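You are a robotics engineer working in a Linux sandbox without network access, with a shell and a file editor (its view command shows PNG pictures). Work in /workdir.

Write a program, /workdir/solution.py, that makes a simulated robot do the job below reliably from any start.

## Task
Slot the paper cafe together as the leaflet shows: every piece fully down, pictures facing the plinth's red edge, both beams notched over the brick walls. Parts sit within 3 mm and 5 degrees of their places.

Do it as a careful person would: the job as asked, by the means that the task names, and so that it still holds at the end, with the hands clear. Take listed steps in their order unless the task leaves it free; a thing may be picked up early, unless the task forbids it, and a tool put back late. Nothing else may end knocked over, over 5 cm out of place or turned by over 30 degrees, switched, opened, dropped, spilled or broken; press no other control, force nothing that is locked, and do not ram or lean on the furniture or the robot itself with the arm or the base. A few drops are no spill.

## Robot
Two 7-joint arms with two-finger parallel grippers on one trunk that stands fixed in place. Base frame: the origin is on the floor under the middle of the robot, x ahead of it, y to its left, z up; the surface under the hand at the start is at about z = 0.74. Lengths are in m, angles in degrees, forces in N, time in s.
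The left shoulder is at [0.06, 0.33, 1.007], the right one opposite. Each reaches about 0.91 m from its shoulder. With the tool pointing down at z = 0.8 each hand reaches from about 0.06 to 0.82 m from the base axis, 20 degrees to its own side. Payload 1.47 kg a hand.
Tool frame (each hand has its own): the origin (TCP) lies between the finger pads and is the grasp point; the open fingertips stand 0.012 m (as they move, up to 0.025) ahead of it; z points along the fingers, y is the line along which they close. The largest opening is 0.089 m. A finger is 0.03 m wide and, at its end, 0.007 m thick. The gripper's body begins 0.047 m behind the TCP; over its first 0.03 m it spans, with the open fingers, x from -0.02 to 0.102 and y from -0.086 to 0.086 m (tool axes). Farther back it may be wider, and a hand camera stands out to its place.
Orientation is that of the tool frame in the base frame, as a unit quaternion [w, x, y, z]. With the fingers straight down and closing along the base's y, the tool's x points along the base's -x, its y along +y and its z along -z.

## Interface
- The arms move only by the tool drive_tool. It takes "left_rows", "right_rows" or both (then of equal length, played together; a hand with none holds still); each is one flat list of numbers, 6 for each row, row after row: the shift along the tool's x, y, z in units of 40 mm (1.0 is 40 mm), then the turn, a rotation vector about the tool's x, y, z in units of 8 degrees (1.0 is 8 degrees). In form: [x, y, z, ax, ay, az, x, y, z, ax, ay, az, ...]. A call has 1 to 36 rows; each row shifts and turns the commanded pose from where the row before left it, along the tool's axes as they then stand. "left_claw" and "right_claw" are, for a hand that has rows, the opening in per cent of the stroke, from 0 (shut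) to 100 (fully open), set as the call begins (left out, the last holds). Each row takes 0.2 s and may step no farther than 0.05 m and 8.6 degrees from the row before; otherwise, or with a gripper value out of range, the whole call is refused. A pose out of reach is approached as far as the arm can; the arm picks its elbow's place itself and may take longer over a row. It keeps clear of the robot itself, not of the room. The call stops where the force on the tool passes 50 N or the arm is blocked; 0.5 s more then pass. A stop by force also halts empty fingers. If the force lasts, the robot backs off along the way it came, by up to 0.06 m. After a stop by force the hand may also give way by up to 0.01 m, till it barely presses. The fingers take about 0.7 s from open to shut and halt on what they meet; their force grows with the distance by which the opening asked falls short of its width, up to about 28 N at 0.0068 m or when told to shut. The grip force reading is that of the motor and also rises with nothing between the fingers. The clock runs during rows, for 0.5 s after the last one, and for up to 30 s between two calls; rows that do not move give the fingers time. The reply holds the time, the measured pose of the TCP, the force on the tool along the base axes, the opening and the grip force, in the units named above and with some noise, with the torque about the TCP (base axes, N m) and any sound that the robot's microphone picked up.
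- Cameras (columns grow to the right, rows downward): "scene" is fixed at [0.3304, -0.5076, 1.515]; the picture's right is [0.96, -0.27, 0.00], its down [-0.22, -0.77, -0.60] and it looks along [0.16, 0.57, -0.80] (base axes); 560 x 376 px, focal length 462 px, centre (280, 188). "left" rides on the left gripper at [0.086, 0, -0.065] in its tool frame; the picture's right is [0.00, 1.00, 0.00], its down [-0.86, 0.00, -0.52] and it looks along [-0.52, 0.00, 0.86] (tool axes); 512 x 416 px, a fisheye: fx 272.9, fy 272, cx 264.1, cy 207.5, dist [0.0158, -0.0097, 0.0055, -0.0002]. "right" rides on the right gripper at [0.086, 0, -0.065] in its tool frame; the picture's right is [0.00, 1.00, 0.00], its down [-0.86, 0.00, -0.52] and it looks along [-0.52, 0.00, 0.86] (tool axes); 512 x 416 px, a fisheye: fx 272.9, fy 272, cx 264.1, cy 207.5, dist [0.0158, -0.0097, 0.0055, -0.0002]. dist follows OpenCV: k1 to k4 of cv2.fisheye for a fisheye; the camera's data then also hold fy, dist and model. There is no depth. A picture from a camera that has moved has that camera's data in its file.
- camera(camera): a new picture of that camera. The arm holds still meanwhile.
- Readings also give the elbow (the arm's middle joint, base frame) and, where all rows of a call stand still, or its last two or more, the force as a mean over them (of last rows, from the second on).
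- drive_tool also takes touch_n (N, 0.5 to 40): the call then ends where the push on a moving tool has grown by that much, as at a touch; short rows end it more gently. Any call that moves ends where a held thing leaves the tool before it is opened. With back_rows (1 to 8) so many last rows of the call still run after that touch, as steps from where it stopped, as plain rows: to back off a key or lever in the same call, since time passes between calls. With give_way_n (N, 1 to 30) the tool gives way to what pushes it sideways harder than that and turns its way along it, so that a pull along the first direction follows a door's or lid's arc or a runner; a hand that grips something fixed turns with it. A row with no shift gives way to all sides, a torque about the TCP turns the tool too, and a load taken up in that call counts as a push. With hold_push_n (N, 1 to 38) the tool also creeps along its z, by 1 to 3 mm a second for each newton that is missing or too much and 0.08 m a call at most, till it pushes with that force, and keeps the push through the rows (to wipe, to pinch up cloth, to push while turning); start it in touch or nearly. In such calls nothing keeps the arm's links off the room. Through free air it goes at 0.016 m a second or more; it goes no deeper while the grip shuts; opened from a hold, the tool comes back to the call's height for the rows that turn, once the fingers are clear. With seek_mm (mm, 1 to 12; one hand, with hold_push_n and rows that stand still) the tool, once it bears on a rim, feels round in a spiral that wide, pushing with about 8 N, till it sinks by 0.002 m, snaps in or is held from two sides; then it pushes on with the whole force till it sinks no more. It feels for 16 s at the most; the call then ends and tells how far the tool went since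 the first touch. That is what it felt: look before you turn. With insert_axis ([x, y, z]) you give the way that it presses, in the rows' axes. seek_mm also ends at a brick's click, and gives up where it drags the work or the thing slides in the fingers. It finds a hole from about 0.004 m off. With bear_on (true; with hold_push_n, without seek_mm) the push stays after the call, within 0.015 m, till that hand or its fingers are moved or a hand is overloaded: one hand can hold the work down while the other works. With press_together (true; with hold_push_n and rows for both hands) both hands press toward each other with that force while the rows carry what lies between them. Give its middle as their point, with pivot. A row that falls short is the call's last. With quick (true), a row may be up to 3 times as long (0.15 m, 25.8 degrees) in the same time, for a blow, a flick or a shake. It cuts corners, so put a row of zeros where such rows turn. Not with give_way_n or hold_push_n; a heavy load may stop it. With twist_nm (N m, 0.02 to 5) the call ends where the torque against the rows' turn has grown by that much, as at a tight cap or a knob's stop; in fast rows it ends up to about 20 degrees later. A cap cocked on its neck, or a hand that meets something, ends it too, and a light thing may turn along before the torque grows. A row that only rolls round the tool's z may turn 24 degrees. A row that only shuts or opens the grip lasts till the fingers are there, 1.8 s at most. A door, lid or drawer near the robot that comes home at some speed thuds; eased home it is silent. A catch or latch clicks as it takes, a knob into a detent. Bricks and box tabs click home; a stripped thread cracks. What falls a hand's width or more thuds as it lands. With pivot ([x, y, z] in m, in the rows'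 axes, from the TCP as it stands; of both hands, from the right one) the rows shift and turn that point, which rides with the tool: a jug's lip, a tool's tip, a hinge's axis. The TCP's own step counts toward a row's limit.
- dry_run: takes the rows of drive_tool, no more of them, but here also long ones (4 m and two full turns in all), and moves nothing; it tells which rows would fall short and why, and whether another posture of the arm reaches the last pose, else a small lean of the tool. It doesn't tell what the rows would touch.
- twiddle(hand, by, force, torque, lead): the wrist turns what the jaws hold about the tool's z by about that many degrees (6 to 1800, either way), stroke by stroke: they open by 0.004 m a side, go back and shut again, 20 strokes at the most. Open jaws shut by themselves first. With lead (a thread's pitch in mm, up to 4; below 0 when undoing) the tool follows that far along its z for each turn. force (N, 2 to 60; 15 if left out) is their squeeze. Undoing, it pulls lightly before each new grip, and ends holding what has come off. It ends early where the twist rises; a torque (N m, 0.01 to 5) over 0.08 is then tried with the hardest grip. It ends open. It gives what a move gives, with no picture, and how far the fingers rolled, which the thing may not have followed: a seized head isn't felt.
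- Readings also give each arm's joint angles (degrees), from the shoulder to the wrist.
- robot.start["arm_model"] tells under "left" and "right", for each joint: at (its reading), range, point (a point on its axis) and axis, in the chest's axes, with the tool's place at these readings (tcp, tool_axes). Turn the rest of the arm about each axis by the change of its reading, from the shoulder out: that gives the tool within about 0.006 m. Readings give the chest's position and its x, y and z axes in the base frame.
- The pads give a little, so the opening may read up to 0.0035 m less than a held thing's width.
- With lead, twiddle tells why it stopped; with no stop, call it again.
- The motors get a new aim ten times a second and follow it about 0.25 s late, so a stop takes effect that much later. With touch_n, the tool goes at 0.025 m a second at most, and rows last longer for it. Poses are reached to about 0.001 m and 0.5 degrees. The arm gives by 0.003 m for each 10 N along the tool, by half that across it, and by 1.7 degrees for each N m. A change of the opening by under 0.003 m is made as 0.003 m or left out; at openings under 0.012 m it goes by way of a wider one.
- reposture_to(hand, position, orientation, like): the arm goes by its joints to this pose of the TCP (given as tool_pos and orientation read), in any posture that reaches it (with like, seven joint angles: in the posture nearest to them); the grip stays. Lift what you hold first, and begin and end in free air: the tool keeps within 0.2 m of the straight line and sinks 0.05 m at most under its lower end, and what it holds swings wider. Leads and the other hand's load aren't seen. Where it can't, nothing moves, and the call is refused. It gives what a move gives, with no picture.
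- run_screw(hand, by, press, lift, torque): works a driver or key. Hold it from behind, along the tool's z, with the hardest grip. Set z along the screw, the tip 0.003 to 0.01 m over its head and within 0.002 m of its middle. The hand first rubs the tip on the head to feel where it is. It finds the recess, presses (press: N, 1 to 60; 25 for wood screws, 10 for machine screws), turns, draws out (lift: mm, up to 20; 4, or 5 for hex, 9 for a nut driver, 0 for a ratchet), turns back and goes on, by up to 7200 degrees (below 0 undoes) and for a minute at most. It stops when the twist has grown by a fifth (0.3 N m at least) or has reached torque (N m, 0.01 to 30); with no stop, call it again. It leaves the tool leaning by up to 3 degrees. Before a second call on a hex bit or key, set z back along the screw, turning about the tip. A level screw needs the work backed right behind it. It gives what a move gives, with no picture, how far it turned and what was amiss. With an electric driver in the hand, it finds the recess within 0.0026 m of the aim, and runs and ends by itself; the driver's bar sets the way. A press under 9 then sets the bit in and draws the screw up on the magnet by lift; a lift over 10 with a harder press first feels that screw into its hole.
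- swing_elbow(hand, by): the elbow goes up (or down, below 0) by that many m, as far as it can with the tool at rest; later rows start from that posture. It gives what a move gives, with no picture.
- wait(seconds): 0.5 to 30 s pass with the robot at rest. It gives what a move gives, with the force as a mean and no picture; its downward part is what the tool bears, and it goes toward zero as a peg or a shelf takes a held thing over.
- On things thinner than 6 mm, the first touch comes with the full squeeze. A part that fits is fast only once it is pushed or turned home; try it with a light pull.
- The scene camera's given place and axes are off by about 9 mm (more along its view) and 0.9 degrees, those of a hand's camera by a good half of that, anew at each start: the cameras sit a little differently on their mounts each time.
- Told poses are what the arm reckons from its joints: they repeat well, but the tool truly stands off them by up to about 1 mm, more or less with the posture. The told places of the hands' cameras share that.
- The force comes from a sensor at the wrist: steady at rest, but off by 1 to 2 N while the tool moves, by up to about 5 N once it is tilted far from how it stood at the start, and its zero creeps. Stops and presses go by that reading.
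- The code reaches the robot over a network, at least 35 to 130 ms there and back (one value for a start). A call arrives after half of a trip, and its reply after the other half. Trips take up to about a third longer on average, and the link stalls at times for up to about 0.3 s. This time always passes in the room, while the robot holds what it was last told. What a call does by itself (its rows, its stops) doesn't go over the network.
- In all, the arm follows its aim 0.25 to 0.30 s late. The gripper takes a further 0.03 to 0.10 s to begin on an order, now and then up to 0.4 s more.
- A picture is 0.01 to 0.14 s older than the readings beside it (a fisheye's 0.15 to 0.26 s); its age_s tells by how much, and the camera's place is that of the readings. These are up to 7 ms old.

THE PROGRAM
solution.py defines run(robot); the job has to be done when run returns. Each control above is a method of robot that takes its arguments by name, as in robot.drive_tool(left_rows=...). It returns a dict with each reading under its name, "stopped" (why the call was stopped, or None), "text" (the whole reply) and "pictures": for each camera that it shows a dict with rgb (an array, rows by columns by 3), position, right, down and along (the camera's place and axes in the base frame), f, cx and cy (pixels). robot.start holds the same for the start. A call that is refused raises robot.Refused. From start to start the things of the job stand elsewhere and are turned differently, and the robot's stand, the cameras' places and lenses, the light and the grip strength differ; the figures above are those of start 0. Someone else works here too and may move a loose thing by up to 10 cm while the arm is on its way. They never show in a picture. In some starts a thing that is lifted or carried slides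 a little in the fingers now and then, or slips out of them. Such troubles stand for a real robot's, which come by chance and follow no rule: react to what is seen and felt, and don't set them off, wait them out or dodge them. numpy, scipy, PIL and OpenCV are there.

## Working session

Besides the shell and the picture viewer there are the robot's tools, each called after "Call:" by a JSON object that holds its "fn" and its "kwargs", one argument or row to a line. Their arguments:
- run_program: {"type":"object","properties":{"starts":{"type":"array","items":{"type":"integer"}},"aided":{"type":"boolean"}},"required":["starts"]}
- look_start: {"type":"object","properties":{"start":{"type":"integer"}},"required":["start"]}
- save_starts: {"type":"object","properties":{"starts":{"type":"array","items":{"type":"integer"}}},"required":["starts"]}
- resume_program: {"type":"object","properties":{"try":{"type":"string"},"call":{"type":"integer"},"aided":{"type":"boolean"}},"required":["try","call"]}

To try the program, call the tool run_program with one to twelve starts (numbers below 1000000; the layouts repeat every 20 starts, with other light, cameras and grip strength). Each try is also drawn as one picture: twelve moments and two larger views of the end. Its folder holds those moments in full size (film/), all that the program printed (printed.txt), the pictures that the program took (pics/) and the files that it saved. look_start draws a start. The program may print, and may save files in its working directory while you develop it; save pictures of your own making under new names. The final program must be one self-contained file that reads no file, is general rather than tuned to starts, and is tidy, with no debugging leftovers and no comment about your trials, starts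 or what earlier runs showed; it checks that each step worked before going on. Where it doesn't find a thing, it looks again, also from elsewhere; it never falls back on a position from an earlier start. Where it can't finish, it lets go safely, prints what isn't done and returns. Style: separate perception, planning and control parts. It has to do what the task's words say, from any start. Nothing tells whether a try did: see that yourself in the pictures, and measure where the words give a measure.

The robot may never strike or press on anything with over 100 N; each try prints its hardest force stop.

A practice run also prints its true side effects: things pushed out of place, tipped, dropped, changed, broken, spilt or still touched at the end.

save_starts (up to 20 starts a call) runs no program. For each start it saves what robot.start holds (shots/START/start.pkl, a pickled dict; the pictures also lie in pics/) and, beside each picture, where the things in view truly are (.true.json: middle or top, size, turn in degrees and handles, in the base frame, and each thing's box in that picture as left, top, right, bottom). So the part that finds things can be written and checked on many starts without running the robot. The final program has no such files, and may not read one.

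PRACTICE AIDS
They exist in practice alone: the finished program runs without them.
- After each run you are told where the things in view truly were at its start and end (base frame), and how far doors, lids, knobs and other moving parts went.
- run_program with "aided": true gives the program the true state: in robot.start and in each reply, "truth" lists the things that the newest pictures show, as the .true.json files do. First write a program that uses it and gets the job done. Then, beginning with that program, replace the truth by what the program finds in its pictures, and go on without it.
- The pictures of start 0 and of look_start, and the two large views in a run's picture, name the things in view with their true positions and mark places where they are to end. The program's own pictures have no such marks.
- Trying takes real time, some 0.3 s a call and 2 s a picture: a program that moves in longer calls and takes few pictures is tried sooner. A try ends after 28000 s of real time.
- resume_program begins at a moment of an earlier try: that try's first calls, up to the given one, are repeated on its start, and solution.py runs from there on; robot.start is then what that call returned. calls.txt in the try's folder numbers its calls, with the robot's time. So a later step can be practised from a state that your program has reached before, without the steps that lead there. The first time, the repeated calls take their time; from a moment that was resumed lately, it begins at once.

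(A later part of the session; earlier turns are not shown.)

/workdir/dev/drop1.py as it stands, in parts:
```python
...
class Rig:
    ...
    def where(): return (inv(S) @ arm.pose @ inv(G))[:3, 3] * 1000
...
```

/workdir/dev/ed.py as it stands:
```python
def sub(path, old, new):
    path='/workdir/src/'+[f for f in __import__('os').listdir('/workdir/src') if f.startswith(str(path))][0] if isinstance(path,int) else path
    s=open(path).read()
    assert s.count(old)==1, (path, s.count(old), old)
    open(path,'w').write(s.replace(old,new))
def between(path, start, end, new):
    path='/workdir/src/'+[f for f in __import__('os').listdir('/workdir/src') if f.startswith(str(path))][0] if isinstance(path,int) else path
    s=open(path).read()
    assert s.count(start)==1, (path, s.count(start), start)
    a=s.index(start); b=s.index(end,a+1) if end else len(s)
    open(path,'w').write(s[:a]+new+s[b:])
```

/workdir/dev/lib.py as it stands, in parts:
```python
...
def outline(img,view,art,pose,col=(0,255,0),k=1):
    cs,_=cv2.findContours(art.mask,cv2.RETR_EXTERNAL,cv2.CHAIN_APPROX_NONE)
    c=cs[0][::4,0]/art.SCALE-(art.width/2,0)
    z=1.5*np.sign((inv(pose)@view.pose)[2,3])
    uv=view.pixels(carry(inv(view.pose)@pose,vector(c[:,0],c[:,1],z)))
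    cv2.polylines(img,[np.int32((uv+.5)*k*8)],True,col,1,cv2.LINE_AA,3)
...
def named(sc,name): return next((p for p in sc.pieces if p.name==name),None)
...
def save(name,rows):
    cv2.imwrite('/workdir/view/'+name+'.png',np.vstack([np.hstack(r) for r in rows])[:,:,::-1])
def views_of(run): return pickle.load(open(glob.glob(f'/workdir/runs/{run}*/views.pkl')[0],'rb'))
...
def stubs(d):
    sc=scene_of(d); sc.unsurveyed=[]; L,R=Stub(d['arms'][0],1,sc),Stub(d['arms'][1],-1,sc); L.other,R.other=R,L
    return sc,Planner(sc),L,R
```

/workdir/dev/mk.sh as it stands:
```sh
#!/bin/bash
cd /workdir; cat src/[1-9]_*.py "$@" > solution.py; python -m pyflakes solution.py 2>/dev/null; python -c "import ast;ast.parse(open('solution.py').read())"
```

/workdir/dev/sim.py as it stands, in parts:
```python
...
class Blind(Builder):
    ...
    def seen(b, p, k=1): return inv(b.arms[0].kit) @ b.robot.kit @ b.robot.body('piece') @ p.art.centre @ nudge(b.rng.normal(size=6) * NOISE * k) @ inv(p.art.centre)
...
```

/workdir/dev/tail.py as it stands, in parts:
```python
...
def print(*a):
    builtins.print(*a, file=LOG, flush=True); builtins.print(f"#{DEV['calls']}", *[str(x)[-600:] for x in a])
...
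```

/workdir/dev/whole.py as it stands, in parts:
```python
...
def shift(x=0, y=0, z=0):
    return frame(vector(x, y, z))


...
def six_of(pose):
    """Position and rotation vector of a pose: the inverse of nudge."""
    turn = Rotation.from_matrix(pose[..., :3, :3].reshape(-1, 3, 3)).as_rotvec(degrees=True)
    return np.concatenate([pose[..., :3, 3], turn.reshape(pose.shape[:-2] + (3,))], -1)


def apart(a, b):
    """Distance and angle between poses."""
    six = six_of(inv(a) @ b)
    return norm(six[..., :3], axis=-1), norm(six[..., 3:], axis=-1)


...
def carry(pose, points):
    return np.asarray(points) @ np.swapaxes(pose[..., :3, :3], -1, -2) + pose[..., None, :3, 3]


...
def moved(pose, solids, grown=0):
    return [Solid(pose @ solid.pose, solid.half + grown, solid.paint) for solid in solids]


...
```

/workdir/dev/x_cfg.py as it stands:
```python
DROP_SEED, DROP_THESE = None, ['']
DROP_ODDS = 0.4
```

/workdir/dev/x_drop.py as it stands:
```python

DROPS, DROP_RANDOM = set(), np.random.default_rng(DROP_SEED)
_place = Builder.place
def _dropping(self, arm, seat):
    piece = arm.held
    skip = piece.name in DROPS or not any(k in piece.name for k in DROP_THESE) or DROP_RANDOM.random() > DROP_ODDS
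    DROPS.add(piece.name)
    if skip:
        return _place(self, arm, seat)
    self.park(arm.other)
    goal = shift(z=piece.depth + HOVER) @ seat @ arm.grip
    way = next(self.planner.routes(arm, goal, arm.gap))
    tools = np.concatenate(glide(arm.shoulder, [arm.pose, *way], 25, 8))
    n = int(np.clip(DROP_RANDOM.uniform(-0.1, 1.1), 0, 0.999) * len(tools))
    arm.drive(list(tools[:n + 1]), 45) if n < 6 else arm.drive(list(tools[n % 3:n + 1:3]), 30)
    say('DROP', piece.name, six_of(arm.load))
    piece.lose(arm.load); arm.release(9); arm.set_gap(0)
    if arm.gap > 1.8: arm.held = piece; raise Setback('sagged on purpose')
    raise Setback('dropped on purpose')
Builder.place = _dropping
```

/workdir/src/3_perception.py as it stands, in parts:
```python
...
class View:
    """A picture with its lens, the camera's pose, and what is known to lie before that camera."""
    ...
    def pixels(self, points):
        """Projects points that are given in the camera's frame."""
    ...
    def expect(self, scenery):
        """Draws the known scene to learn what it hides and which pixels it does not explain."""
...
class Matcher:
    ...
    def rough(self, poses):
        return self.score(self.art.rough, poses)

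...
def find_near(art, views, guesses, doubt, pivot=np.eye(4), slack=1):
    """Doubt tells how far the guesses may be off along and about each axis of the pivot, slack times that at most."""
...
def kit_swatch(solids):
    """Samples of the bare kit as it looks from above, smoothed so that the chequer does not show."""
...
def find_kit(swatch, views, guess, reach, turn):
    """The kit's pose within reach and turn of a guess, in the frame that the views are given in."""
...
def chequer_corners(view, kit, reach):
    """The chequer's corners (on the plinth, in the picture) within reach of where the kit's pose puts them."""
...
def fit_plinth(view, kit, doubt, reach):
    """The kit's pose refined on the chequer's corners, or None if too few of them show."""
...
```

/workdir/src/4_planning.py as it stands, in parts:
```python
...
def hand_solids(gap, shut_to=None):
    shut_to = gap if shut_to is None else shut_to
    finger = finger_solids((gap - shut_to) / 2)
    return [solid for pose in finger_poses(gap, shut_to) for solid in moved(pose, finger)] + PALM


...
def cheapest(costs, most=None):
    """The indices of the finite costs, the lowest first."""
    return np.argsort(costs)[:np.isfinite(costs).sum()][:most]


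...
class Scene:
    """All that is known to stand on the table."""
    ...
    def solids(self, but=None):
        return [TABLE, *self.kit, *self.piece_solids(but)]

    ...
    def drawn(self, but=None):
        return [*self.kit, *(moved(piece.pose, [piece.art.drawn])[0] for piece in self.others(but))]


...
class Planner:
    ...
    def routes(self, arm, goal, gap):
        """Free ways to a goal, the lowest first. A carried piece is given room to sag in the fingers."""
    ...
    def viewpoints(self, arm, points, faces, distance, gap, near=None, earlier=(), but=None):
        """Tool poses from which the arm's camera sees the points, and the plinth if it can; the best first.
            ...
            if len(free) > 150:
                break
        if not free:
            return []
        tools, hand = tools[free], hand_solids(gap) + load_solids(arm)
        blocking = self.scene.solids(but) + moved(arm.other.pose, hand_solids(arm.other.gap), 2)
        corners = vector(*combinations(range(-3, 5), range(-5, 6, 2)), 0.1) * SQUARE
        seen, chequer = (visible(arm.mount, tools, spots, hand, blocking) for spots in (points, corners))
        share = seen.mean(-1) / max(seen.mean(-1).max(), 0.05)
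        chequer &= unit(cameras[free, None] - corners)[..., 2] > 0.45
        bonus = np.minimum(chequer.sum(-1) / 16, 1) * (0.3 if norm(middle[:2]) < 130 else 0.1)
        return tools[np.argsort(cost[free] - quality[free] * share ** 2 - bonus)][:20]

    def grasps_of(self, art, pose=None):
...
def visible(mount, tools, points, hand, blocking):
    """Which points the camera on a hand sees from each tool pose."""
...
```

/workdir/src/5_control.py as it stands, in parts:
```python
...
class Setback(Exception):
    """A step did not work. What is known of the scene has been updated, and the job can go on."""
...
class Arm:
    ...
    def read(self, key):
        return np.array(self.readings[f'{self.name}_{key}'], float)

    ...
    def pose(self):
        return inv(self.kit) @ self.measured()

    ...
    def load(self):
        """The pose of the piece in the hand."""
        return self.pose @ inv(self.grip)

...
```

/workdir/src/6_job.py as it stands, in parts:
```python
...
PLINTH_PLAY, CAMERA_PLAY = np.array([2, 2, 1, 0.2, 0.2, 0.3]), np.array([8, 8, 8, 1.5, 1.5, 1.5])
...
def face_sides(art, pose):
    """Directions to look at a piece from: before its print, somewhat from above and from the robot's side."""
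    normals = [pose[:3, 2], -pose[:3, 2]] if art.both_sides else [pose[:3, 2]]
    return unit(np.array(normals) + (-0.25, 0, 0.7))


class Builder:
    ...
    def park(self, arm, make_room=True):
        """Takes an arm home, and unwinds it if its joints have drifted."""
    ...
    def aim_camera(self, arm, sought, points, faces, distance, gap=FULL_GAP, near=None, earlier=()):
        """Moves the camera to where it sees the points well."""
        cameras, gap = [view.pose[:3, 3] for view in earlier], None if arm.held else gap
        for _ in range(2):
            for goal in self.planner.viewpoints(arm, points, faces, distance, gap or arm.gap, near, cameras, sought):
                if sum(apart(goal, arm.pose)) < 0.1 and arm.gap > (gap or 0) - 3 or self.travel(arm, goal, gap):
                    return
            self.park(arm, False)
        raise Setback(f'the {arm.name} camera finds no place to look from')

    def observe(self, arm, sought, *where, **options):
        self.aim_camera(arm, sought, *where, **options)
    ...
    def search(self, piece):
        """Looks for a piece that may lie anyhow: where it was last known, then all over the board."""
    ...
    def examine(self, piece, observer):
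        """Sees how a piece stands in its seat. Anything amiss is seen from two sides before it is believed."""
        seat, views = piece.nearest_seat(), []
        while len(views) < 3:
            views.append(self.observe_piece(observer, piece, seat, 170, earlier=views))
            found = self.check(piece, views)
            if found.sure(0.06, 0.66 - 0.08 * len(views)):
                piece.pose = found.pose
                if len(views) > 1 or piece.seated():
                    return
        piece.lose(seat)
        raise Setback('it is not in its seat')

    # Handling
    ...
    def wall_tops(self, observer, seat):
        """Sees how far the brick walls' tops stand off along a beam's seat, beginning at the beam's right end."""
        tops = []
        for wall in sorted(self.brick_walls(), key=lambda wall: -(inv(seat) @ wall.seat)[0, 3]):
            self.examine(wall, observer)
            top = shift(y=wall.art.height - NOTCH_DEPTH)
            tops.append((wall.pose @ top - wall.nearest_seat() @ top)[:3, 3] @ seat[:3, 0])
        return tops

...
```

```bash
cd /workdir/dev; ./mk.sh; sed -n 1,60p lib.py; grep -n "counter" -A3 ../runs/032_start40/log.txt | sed -n 1,60p | cut -c1-190 | tail -32
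```

```text
import glob, pickle, time, sys
src=''.join(open(f).read() for f in sorted(glob.glob('/workdir/src/[1-9]_*.py')))
open('/workdir/dev/whole.py','w').write(src)
sys.path.insert(0,'/workdir/dev')
from whole import *
np.set_printoptions(precision=2, suppress=True, linewidth=200)
def mm(T): T=T.copy(); T[:3,3]*=1000; return T
def tool_of(r,arm):
    w,x,y,z=r[arm+'_orientation']; return frame(np.multiply(r[arm+'_tool_pos'],1000),Rotation.from_quat([x,y,z,w]).as_rotvec(degrees=True))
KEY={'espresso':'espresso machine','dresser':'dresser','plant':'pot plant','counter':'counter','bluechair':'blue chair','table':'round table','redchair':'red chair','flowers':'flower box','chalkboard':'chalkboard','striped':'striped wall','brickL':'left brick wall','brickR':'right brick wall','bunting':'bunting beam','awning':'awning beam'}
RAILAT={'espresso':(30,-175),'dresser':(30,-265),'counter':(30,255),'plant':(30,160),'bluechair':(-45,160),'table':(-45,290),'chalkboard':(-45,222),'redchair':(-45,-165),'flowers':(-45,-270),'striped':(127,0),'brickL':(120,222),'brickR':(120,-222),'bunting':(-110,222),'awning':(-110,-222)}
def outline(img,view,art,pose,col=(0,255,0),k=1):
    cs,_=cv2.findContours(art.mask,cv2.RETR_EXTERNAL,cv2.CHAIN_APPROX_NONE)
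    c=cs[0][::4,0]/art.SCALE-(art.width/2,0)
    z=1.5*np.sign((inv(pose)@view.pose)[2,3])
    uv=view.pixels(carry(inv(view.pose)@pose,vector(c[:,0],c[:,1],z)))
    cv2.polylines(img,[np.int32((uv+.5)*k*8)],True,col,1,cv2.LINE_AA,3)
def load_view(d):
    pic=dict(rgb=d['rgb'],f=d['focal'][0],fy=d['focal'][1],cx=d['centre'][0],cy=d['centre'][1],model='fisheye',dist=list(d['dist'][:4][::-1]),right=[1,0,0],down=[0,1,0],along=[0,0,1],position=[0,0,0])
    v=View(pic); v.pose=d['pose']; return v
def hands_of(d):
    return [s for a in d['arms'] for s in moved(a['pose'],hand_solids(a['gap']),1.5)]
def scene_of(d):
    sc=Scene()
    for p in sc.pieces: p.pose=d['pieces'][p.name]
    return sc
def named(sc,name): return next((p for p in sc.pieces if p.name==name),None)
def expected_view(d):
    v=load_view(d); sc=scene_of(d); v.hands=hands_of(d); v.expect(sc.drawn(named(sc,d['sought']))); return v,sc
def panel(v):
    nov=cv2.cvtColor(np.uint8(v.novelty*255),cv2.COLOR_GRAY2RGB); nov[v.depth==0]=(255,0,0)
    return np.uint8(v.rgb),nov
def save(name,rows):
    cv2.imwrite('/workdir/view/'+name+'.png',np.vstack([np.hstack(r) for r in rows])[:,:,::-1])
def views_of(run): return pickle.load(open(glob.glob(f'/workdir/runs/{run}*/views.pkl')[0],'rb'))
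def true_rail(p):
    key={v:k for k,v in KEY.items()}[p.name]; x,y=RAILAT[key]; return shift(x,y,BOARD_TOP)@STANDING
def unwarp(v,art,pose,k=4,pad=4):
    xs=np.arange(-art.width/2-pad,art.width/2+pad,1/k); ys=np.arange(art.height+pad,-pad,-1/k)
    z=1.5*np.sign((inv(pose)@v.pose)[2,3])
    P=vector(*np.meshgrid(xs,ys),z); uv=v.pixels(carry(inv(v.pose)@pose,P))
    return np.uint8(lookup(v.rgb,uv))
def drawing(art,k=4,pad=4):
    xs=np.arange(-art.width/2-pad,art.width/2+pad,1/k); ys=np.arange(art.height+pad,-pad,-1/k)
    uv=vector(*np.meshgrid((xs+art.width/2)*art.SCALE,ys*art.SCALE))
    return lookup(art.picture*art.mask[...,None],uv)
def fit_h(rows):
    W=max(sum(i.shape[1] for i in r) for r in rows); out=[]
    for r in rows:
        H=max(i.shape[0] for i in r); row=np.hstack([np.pad(i,((0,H-i.shape[0]),(0,0),(0,0))) for i in r]); out.append([np.pad(row,((0,0),(0,W-row.shape[1]),(0,0)))])
    return out
class Stub:
    def __init__(s,a,side,sc):
        s.side=side; s.name='left' if side>0 else 'right'; s.kit=a['kit']; s.mount=a['mount']; s.pose=a['pose']; s.gap=a['gap']; s.grip=a['grip']; s.held=named(sc,a['held']); s.chest=shift(z=1007); s.width=s.gap
    shoulder,home,columns,load=Arm.shoulder,Arm.home,Arm.columns,Arm.load
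def stubs(d):
    sc=scene_of(d); sc.unsurveyed=[]; L,R=Stub(d['arms'][0],1,sc),Stub(d['arms'][1],-1,sc); L.other,R.other=R,L
    return sc,Planner(sc),L,R
34:  76.0 #68     = counter centre [ 30.3 255.7  13.5] yaw -90.0 tilt 0.6  TRUE [ 30. 255.  14.] yaw -90.0 tilt 0
35-  76.0 #68     = blue chair centre [-44.8 160.2  11. ] yaw -90.0 tilt 0.4  TRUE [-45. 160.  11.] yaw -90.0 tilt 0
36-  76.0 #68     = round table centre [-44.9 290.3   8.7] yaw -90.0 tilt 0.2  TRUE [-45. 290.   9.] yaw -90.0 tilt 0
37-  76.0 #68     = red chair centre [ -44.7 -164.8   11. ] yaw -90.0 tilt 0.6  TRUE [ -45. -165.   11.] yaw -90.0 tilt 0
--
130: 210.2 #134  > fetch  counter
131: 210.2 #134    > choose_grasp  counter
132- 210.2 #134    < choose_grasp (left, G([-0.  51.9  0.  90.   0.  -0. ] gap 18 w 3 bite 29 pitch 0)) cpu 0.8
133- 215.7 #136    parked right [  26.  -50.  -23.  142.  -17.   87. -138.]
134- 220.2 #139    view left plinth [-0.1, -0.0, 0.4, -0.1, -0.0, 0.0] misfit 0.04
--
136: 220.2 #139    = counter centre [ 30.2 255.2  13.5] yaw -90.0 tilt 0.4  TRUE [ 30. 255.  14.] yaw -90.0 tilt 0
137: 220.2 #139    > choose_grasp  counter
138- 220.2 #139    < choose_grasp (left, G([  -0.    51.9    0.    -0.  -127.3  127.3] gap 18 w 3 bite 29 pitch 0)) cpu 0.2
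139- 227.1 #142    . left stop: - F [ 0.1 -0.4 -0.2] gap 18.1  
140- 228.8 #143    . left stop: - F [-1.4 -0.1 -0.2] gap 2.7  
--
147: 238.2 #150      = counter centre [ 9.2 20.2 61.6] yaw -89.9 tilt 0.4  TRUE [ 9. 20. 62.] yaw -90.0 tilt 0
148- 238.2 #150      grip [  -0.3   51.1   -0.    -0.1  127.2 -127.2]
149- 238.2 #150    > insert left
150- 243.3 #151      . left stop: stopped in row 20 (left hand): the force on the tool changed by as muc F [0.4 0.1 0.1] gap 2.7 [-0.   0.7 -0.5  0.   0.1  0.2] 
--
157: 246.3 #154      = counter centre [10.2 19.8 17.5] yaw -90.0 tilt 2.3  TRUE [ 9. 20. 18.] yaw -90.0 tilt 0
158- 246.3 #154  > fetch  blue chair
159- 246.3 #154    > choose_grasp  blue chair
160- 246.3 #154    < choose_grasp (left, G([  -0.    50.2    0.    -0.  -127.3  127.3] gap 18 w 3 bite 29 pitch 0)) cpu 0.4
```

```bash
cd /workdir/dev; cat > w1.py <<'EOF'
from lib import *
import json
sc=Scene(); sw=kit_swatch(sc.kit); counter=named(sc,'counter')
for p in sc.pieces[:3]: p.pose=p.seat
def pic(n):
    d=json.load(open(f'../runs/031_start40/pics/{n}.json')); d['rgb']=cv2.imread(f'../runs/031_start40/pics/{n}.png')[:,:,::-1]; return View(d)
kit0=shift(421,60,767)
rows=[]
for pair in (('178_left','182_right'),('196_left','197_right'),('212_left','213_right')):
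    V=[]
    for n in pair:
        v=pic(n); v.pose=inv(kit0)@v.told
        r=find_kit(sw,[v],np.eye(4),20,3)
        k=fit_plinth(v,r.pose,CAMERA_PLAY,5)
        k=fit_plinth(v,k,CAMERA_PLAY,2)
        print(n,'kit',six_of(k),'corners',len(chequer_corners(v,k,1.6)[0]))
        v.pose=inv(k)@v.pose; print('   cam',six_of(v.pose)); v.expect(sc.drawn()); V.append(v)
    hover=shift(z=44)@counter.seat
    for name,vs,doubt in (('right, in plane',V[1:],(4,4,0,0,0,6)),)*4+(('both, free',V,(4,4,2,2,2,6)),)*2:
        f=find_near(counter.art,vs,hover,doubt,shift(y=45),4)
        print('  ',name,six_of(inv(hover)@f.pose),f'gain {f.gain:.3f} like {f.likeness:.2f} cover {f.cover:.2f}')
    row=[]
    for v in V:
        im=cv2.resize(np.uint8(v.rgb),None,fx=3,fy=3,interpolation=cv2.INTER_CUBIC); outline(im,v,counter.art,f.pose,k=3)
        c=np.int32(v.pixels(carry(inv(v.pose)@hover,[[0,25,0]]))[0]*3); row.append(np.pad(im,((300,300),(300,300),(0,0)))[c[1]+50:c[1]+550,c[0]+50:c[0]+550])
    rows.append(row)
save('a',list(zip(*rows)))
EOF
python w1.py
```

```text
178_left kit [-6.55  5.   -2.94 -0.13 -0.01  0.54] corners 51
   cam [ 15.27 -64.99 156.4    0.51 173.1   48.7 ]
182_right kit [-3.55  1.07 -1.18  0.77  0.37  0.85] corners 52
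   cam [-205.97   25.68  178.03  135.55   18.54   48.21]
   right, in plane [ 0.18 -0.06  0.    0.   -0.   -0.26] gain 0.110 like 0.75 cover 0.50
   right, in plane [ 0.18 -0.06  0.   -0.   -0.   -0.23] gain 0.110 like 0.75 cover 0.50
   right, in plane [ 0.19 -0.04  0.   -0.    0.   -0.19] gain 0.110 like 0.75 cover 0.50
   right, in plane [ 0.19 -0.06  0.    0.   -0.   -0.17] gain 0.110 like 0.75 cover 0.50
   both, free [ 0.09 -0.37 -0.48 -0.03 -0.48  0.1 ] gain 0.123 like 0.70 cover 0.57
   both, free [ 0.26 -0.13  0.   -0.3   0.47 -0.58] gain 0.123 like 0.71 cover 0.56
196_left kit [-7.01  5.21 -3.14 -0.11  0.06  0.58] corners 50
   cam [ 15.57 -66.08 156.73   0.59 173.01  48.7 ]
197_right kit [-3.88  0.56 -1.16  0.66  0.37  0.79] corners 52
   cam [-205.67   25.62  178.27  135.68   18.62   48.35]
   right, in plane [ 0.57 -0.05  0.   -0.    0.   -0.09] gain 0.107 like 0.75 cover 0.50
   right, in plane [ 0.63 -0.04  0.    0.    0.   -0.13] gain 0.107 like 0.75 cover 0.50
   right, in plane [ 0.66 -0.04  0.   -0.   -0.   -0.12] gain 0.107 like 0.75 cover 0.50
   right, in plane [ 0.58 -0.02  0.   -0.   -0.   -0.13] gain 0.107 like 0.75 cover 0.50
   both, free [ 0.63 -0.35 -0.3  -0.56 -0.42  0.04] gain 0.119 like 0.71 cover 0.56
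   both, free [ 0.64 -0.34 -0.33 -0.55 -0.29  0.01] gain 0.119 like 0.71 cover 0.56
212_left kit [-7.33  4.74 -3.19 -0.12  0.01  0.59] corners 50
   cam [ 14.54 -66.01 157.36   0.6  173.06  48.73]
213_right kit [-4.14  0.04 -1.02  0.6   0.32  0.78] corners 52
   cam [-205.23   25.92  178.44  135.77   18.64   48.31]
   right, in plane [ 0.32 -0.03  0.    0.    0.   -0.18] gain 0.107 like 0.75 cover 0.50
   right, in plane [ 0.43 -0.04  0.    0.   -0.   -0.12] gain 0.107 like 0.75 cover 0.50
   right, in plane [ 0.36 -0.05  0.   -0.   -0.   -0.13] gain 0.107 like 0.75 cover 0.50
   right, in plane [ 0.36 -0.06  0.    0.   -0.   -0.17] gain 0.107 like 0.75 cover 0.50
   both, free [ 0.53  0.02 -0.    0.28 -0.29  0.04] gain 0.119 like 0.70 cover 0.57
   both, free [ 0.52 -0.06 -0.02  0.01 -0.52  0.13] gain 0.119 like 0.70 cover 0.57
```

View /workdir/view/a.png

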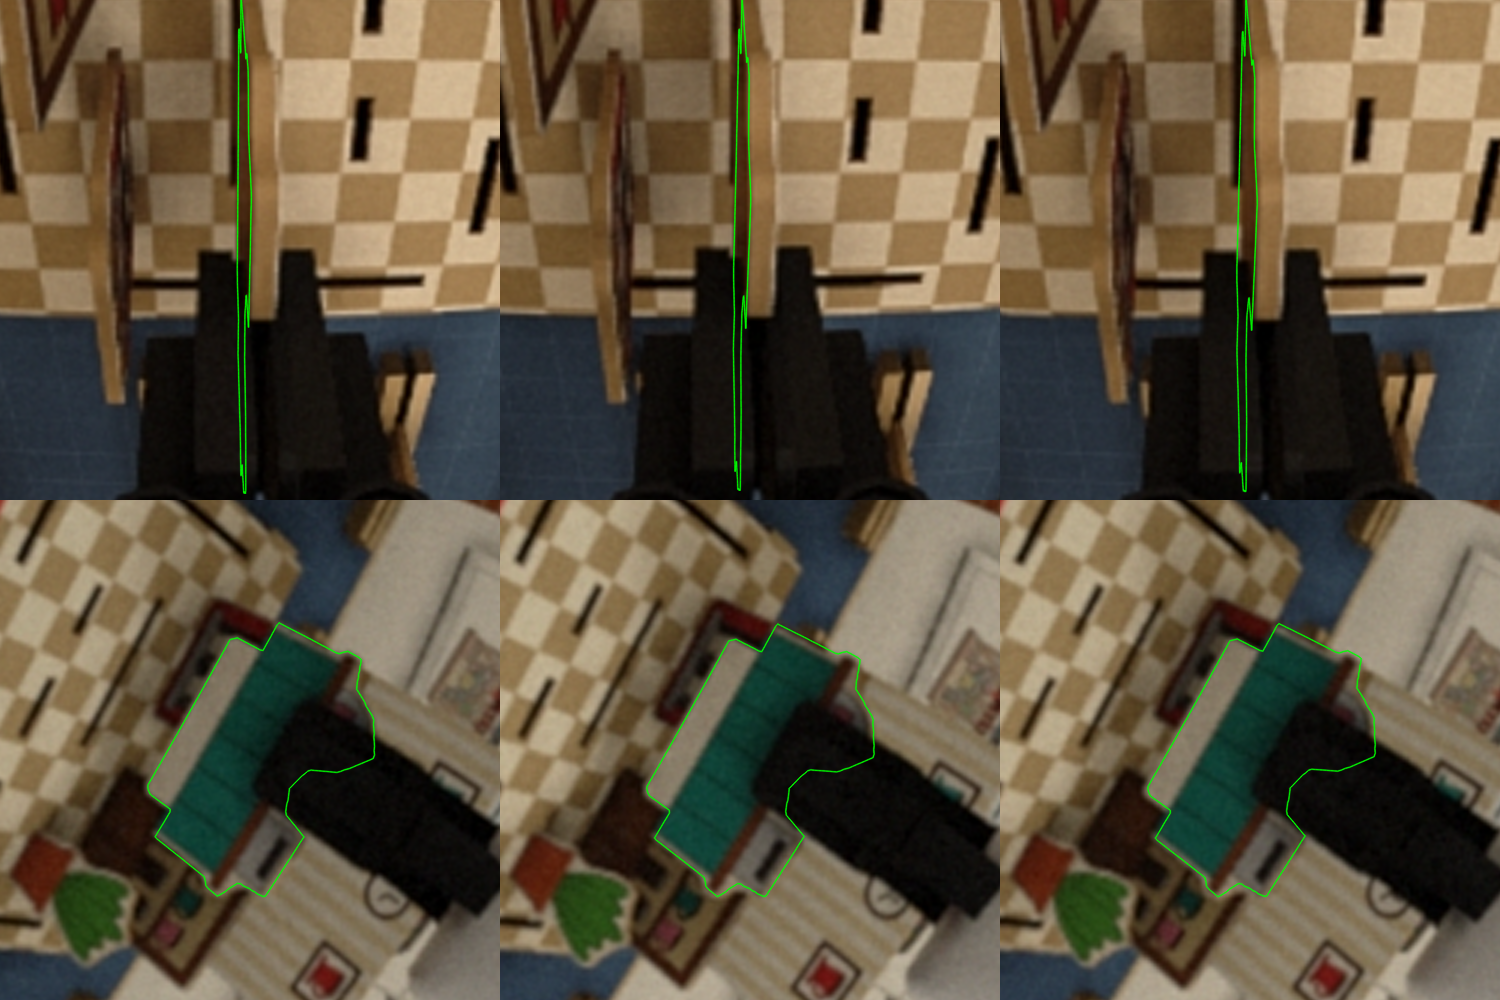

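```bash
cd /workdir; python - <<'EOF'
import glob,re,os,collections
cnt=collections.Counter(); 
for d in sorted(glob.glob('runs/02[2-9]*')+glob.glob('runs/03*')):
    f=d+'/log.txt' if os.path.exists(d+'/log.txt') else d+'/printed.txt'
    if not os.path.exists(f): continue
    L=open(f).read().splitlines(); name=None
    for i,l in enumerate(L):
        m=re.search(r'= (.*) centre',l)
        if m: name=m.group(1)
        if '> insert' in l:
            seq=[]
            for k in L[i+1:i+14]:
                if '< insert' in k: res=k.split()[4]; break
                m=re.search(r'F (\[.*?\]) gap \S+ (\[.*\])',k)
                if m: seq.append(re.sub(r'\s+',' ',m.group(2)))
            else: res='?'
            cnt[len(seq)]+=1
            if len(seq)>1: print(d[5:],name,l.split()[-1],res,*seq)
print(cnt)
EOF
```

```text
022_start24 espresso machine right True [-0.4 11.6 -0.8 0.2 0.1 -0. ] [-0. 0.9 -0. -0.2 0.1 -0.2]
022_start24 red chair right True [-0.3 2.9 -0.4 0.3 0.1 0.1] [-0.3 2.9 -0.4 0.3 0.1 0.1]
022_start25 chalkboard left False [ 1.7 10.7 -0.1 -0.3 0.2 0.1] [-0.7 12.5 -0.1 0.3 -0.4 -0.3] [ 1.5 11. 0.5 -0.2 0.2 0.6] [-0.8 12.4 -0.8 0.1 0.2 -0.4] [ 1.4 10.9 0.4 0.1 0. 0.6]
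022_start25 chalkboard left False [-0.3 16.6 -0.1 -0.1 -0.3 -0.3] [-0.3 16.8 0.7 -0.1 0.1 0.1] [ 0.1 16.2 -0.6 0. 0.2 -0.3] [ 0.9 16.4 -0.3 -0.2 -0.4 0.1] [ 0.3 16.5 0.2 0.3 0.2 -0. ]
022_start25 chalkboard left ? [ 4.3 23.3 0.9 0. -0.5 4.3] [-224.2 7.4 -45. -0.1 -0.3 0.7]
022_start25 left brick wall left True [ 0.1 8.9 0.3 0.1 -0.1 0.2] [-0.2 8.4 0.3 0.2 -0. 0.2] [-0.2 8.4 0.5 -0.5 -0. 0.1] [ 0.2 0.3 -0.2 -0.1 0.1 -0.2]
022_start26 chalkboard left True [-0.2 8.7 -0.4 0.1 -0.1 -0.1] [-0.1 8.9 -0.5 0.1 -0.1 -0.1] [-0.3 8. 0.2 -0.2 -0.2 0.3] [ 0.1 -0.3 0.1 0.1 0.3 -0.1]
022_start27 espresso machine right True [-0.3 3.6 -0.2 0.2 0.1 -0.3] [-0.5 3.7 -0.3 0.2 0. 0.2]
022_start27 round table left True [-0.1 12.4 -1.3 0. -0.1 -0.1] [ 0.6 0.9 0.6 -0.1 0.4 0.3]
022_start27 flower box right True [-0.9 9.7 0.2 -0.1 0.2 -0.2] [-0.1 11. -0.7 -0.2 -0.2 -0. ] [-0.1 0.1 0.4 0.1 0.2 -0. ]
025_start24 flower box right True [-0.1 8.4 -0.3 0.1 0. 0.3] [-0. 8.2 -0.4 0.1 0. 0.3] [-0.4 0.5 0.5 -0.2 0.1 -0.3]
025_start24 chalkboard left True [-0.2 7.9 -0.2 -0.3 -0.3 -0. ] [-0.2 7.9 -0.2 -0.3 -0.3 -0. ] [ 0.2 -1.1 -0.1 0.2 0.2 0.2]
026_start24 left brick wall right False [ -0.3 10.7 -0.3 0.1 -180. -0.1] [ -0.2 11.3 -0.3 0.3 -180. -0.1] [ -0.6 10.7 0.3 -0.8 -180. -0.1] [ -0.4 9.6 -0. -0. -180. -0.1] [ 1.3 13.3 1.1 0.3 -180. 0.1]
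026_start24 left brick wall right False [ -0.6 10.3 -0.8 -0. 179.7 -0.1] [ -0.2 10.7 -0.4 0. -179.8 0.1] [ 0.7 12.8 1.7 -0. 179.7 -0.3] [ -0.9 9.7 -0.6 0. -179.8 -0.6] [ -0.3 10.7 -0.1 0.1 179.7 -0.3]
029_start28 espresso machine right True [-0.2 9.3 0.3 -0. -0.4 -0. ] [ 0.2 0.9 -0.2 0. 0.1 -0.2]
029_start29 chalkboard left True [-0.3 2.9 -0.2 -0.1 -0. -0. ] [-0.3 2.8 -0.2 -0.1 -0. -0. ]
029_start30 counter left True [ 0.4 9.4 -0.1 0.1 0.3 0.2] [-0. 1.3 -0.4 0.3 0.3 -0.2]
029_start30 flower box right True [ 0.2 8.6 -0.3 -0.2 0. 0.2] [-0.3 0.4 -0.3 -0.2 0. 0.2]
029_start31 dresser right True [ 0.5 2.3 -0.6 0.2 0.2 0.1] [ 0.5 2.4 0.1 -0.5 -0.2 0.1]
029_start31 flower box right True [ 0.2 8.8 -0.3 0. -0.1 0.3] [ 0.1 8.9 -0.4 0. -0.1 0.3] [ 0.6 -0.5 0.4 -0.2 -0.1 -0.2]
029_start32 round table left True [ 0.3 9.1 -0. 0.1 -0. 0.1] [ 0.2 1. 0.2 -0.3 -0. -0.1]
029_start33 espresso machine right True [-0.2 2.6 -0.4 0.1 0. -0.2] [-0.4 2.7 -0.4 -0.1 0. 0. ]
029_start33 counter left True [-0.3 9.6 -0.3 -0.3 -0.4 0.1] [-0.6 1. 0.1 0.4 0.1 -0.3]
029_start33 striped wall right True [-0.4 9.1 -0.1 0.1 0.1 -0.2] [-0.5 0.5 -0.3 0.1 -0.2 -0.2]
029_start33 left brick wall left True [ 0.2 9.4 0.2 0. -179.9 -0.4] [ 0.4 0.7 -0.6 0.4 -179.9 -0.4]
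030_start34 pot plant left True [ 0.2 9. -0.2 0.1 -0.1 -0.1] [ 0.2 0.4 0.1 0.1 -0.1 -0.1]
030_start34 counter right True [ 0.2 9.5 -0.1 -0.2 -0. -0.4] [ 0. 0.9 0.1 0.2 -0. 0.1]
030_start35 dresser right True [-0.2 10.9 -0.3 -0. -0.2 0.1] [0.5 0.6 0.2 0.1 0.3 0. ]
030_start35 counter left True [-0.5 9.8 0. -0. -0.1 0.1] [ 0.5 11.1 -0.4 0.1 -0.1 -0.3] [-0.3 0.8 0.8 -0.4 -0.1 0.2]
030_start35 red chair right True [-0.1 34.6 -1. 0.2 0.1 -0.9] [-0.1 0.4 -0.1 -0.3 -0.1 0.3]
030_start35 left brick wall left True [-0.4 9.5 0.8 -0.2 -0.1 -0.2] [ 1. 11.1 0.1 0.1 -0.1 0.5] [-0.5 0.9 0.1 -0.3 0. -0.2]
030_start36 espresso machine right True [-0. 9. 0.2 0.1 0.1 -0. ] [-0.1 9.2 0.1 0.1 0.1 -0. ] [ 0.2 8.9 -0.1 -0.1 -0.1 -0. ] [ 0.2 0.4 -0.4 0.1 -0.1 -0. ]
030_start36 right brick wall right True [-0.6 8.8 0.2 0.3 0. -0.3] [-0.4 8.8 0. 0.3 0. -0.2] [-0.5 0.7 -0.2 -0.2 0.1 0.1]
030_start37 red chair right True [-0.4 2.9 -0.3 -0.2 0. -0. ] [-0.2 2.9 -0.2 -0.2 0. 0.1]
030_start37 right brick wall right True [-0.6 9. -0.5 0.1 0.1 -0.4] [-0.2 8.5 -0.2 0.1 -0. -0.4] [-0.1 8.3 0.1 -0.1 -0. -0. ] [-0.7 -0.3 0.8 -0. 0.1 -0. ]
Counter({1: 152, 2: 20, 3: 7, 5: 4, 4: 4, 0: 1})
```

```bash
cd /workdir/dev; cat > p_.py <<'EOF'
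from ed import *
sub(4, '''        share = seen.mean(-1) / max(seen.mean(-1).max(), 0.05)
''', '''        share = seen.mean(-1) / max(seen.mean(-1).max(), 0.1)
''')
sub(4, '''        return tools[np.argsort(cost[free] - quality[free] * share ** 2 - bonus)][:20]
''', '''        return tools[cheapest(np.where(share > 0.25, cost[free] - quality[free] * share ** 2 - bonus, np.inf), 20)]
''')
sub(6, '''        """Moves the camera to where it sees the points well."""
''', '''        """Moves the camera to where it sees the points well. The other arm gives way, unless its load is sought."""
''')
sub(6, '''                    return
            self.park(arm, False)
        raise Setback(f'the {arm.name} camera finds no place to look from')
''', '''                    return
            if sought not in (None, arm.other.held):
                self.park(arm.other, False)
            self.park(arm, False)
        raise Setback(f'the {arm.name} camera finds no place to look from')
''')
sub(6, '''        raise Setback('it is not in its seat')
''', '''        raise Setback(f'the {piece.name} is not to be seen in its seat')
''')
EOF
python p_.py; ./mk.sh dev/tail.py dev/x_cfg.py dev/x_drop.py; awk 'length>120 {print FILENAME": "FNR": "length}' ../src/*.py
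cat > w2.py <<'EOF'
from lib import *
V=views_of('029_start32'); d=[d for d in V if d['call']==371][0]
sc,P,L,R=stubs(d); wall=named(sc,'right brick wall'); pose=wall.seat
pts=carry(pose,wall.art.rough.points[::2]); pts=pts[np.argsort(pts[:,2])[len(pts)//3:]]
for label in ('as it was','right parked'):
    vp=P.viewpoints(L,pts,face_sides(wall.art,pose),(170,270),89,None,[],wall)
    print(label,len(vp),[bool(next(P.routes(L,g,L.gap),None)) for g in vp])
    R.pose=R.home
EOF
python w2.py
```

```text
as it was 6 [False, False, False, False, False, True]
right parked 20 [True, True, True, True, True, True, True, True, True, True, True, True, True, True, True, True, True, True, True, True]
```

```bash
cd /workdir/dev; cat > w2.py <<'EOF'
from lib import *
V=views_of('029_start32'); d=[d for d in V if d['call']==371][0]
sc,P,L,R=stubs(d); wall=named(sc,'right brick wall'); pose=wall.seat
pts=carry(pose,wall.art.rough.points[::2]); pts=pts[np.argsort(pts[:,2])[len(pts)//3:]]
for k in range(4):
    vp=P.viewpoints(L,pts,face_sides(wall.art,pose),(170,270),89,None,[],wall)
    print(len(vp),[(bool(next(P.routes(L,g,L.gap),None)),int(apart(g,L.pose)[0])) for g in vp])
print(visible(L.mount,L.pose[None],pts,hand_solids(89),sc.solids(wall)+moved(R.pose,hand_solids(R.gap),2)).mean())
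EOF
python w2.py
```

```text
6 [(False, 473), (False, 684), (False, 528), (False, 519), (False, 561), (True, 578)]
9 [(False, 464), (False, 585), (False, 565), (False, 582), (False, 573), (False, 651), (False, 488), (False, 581), (False, 610)]
4 [(False, 531), (False, 601), (False, 653), (False, 594)]
6 [(False, 469), (False, 514), (False, 535), (True, 467), (False, 530), (False, 564)]
0.0
```

```bash
cd /workdir/dev; cat > p_.py <<'EOF'
from ed import *
sub(6, '''        tops = []
        for wall in sorted(''', '''        tops, holder = [], observer.other
        if holder.pose[1, 3] * observer.side > 100:
            self.park(holder)
        for wall in sorted(''')
EOF
python p_.py; ./mk.sh dev/tail.py dev/x_cfg.py dev/x_drop.py
```

```text
(no output)
```

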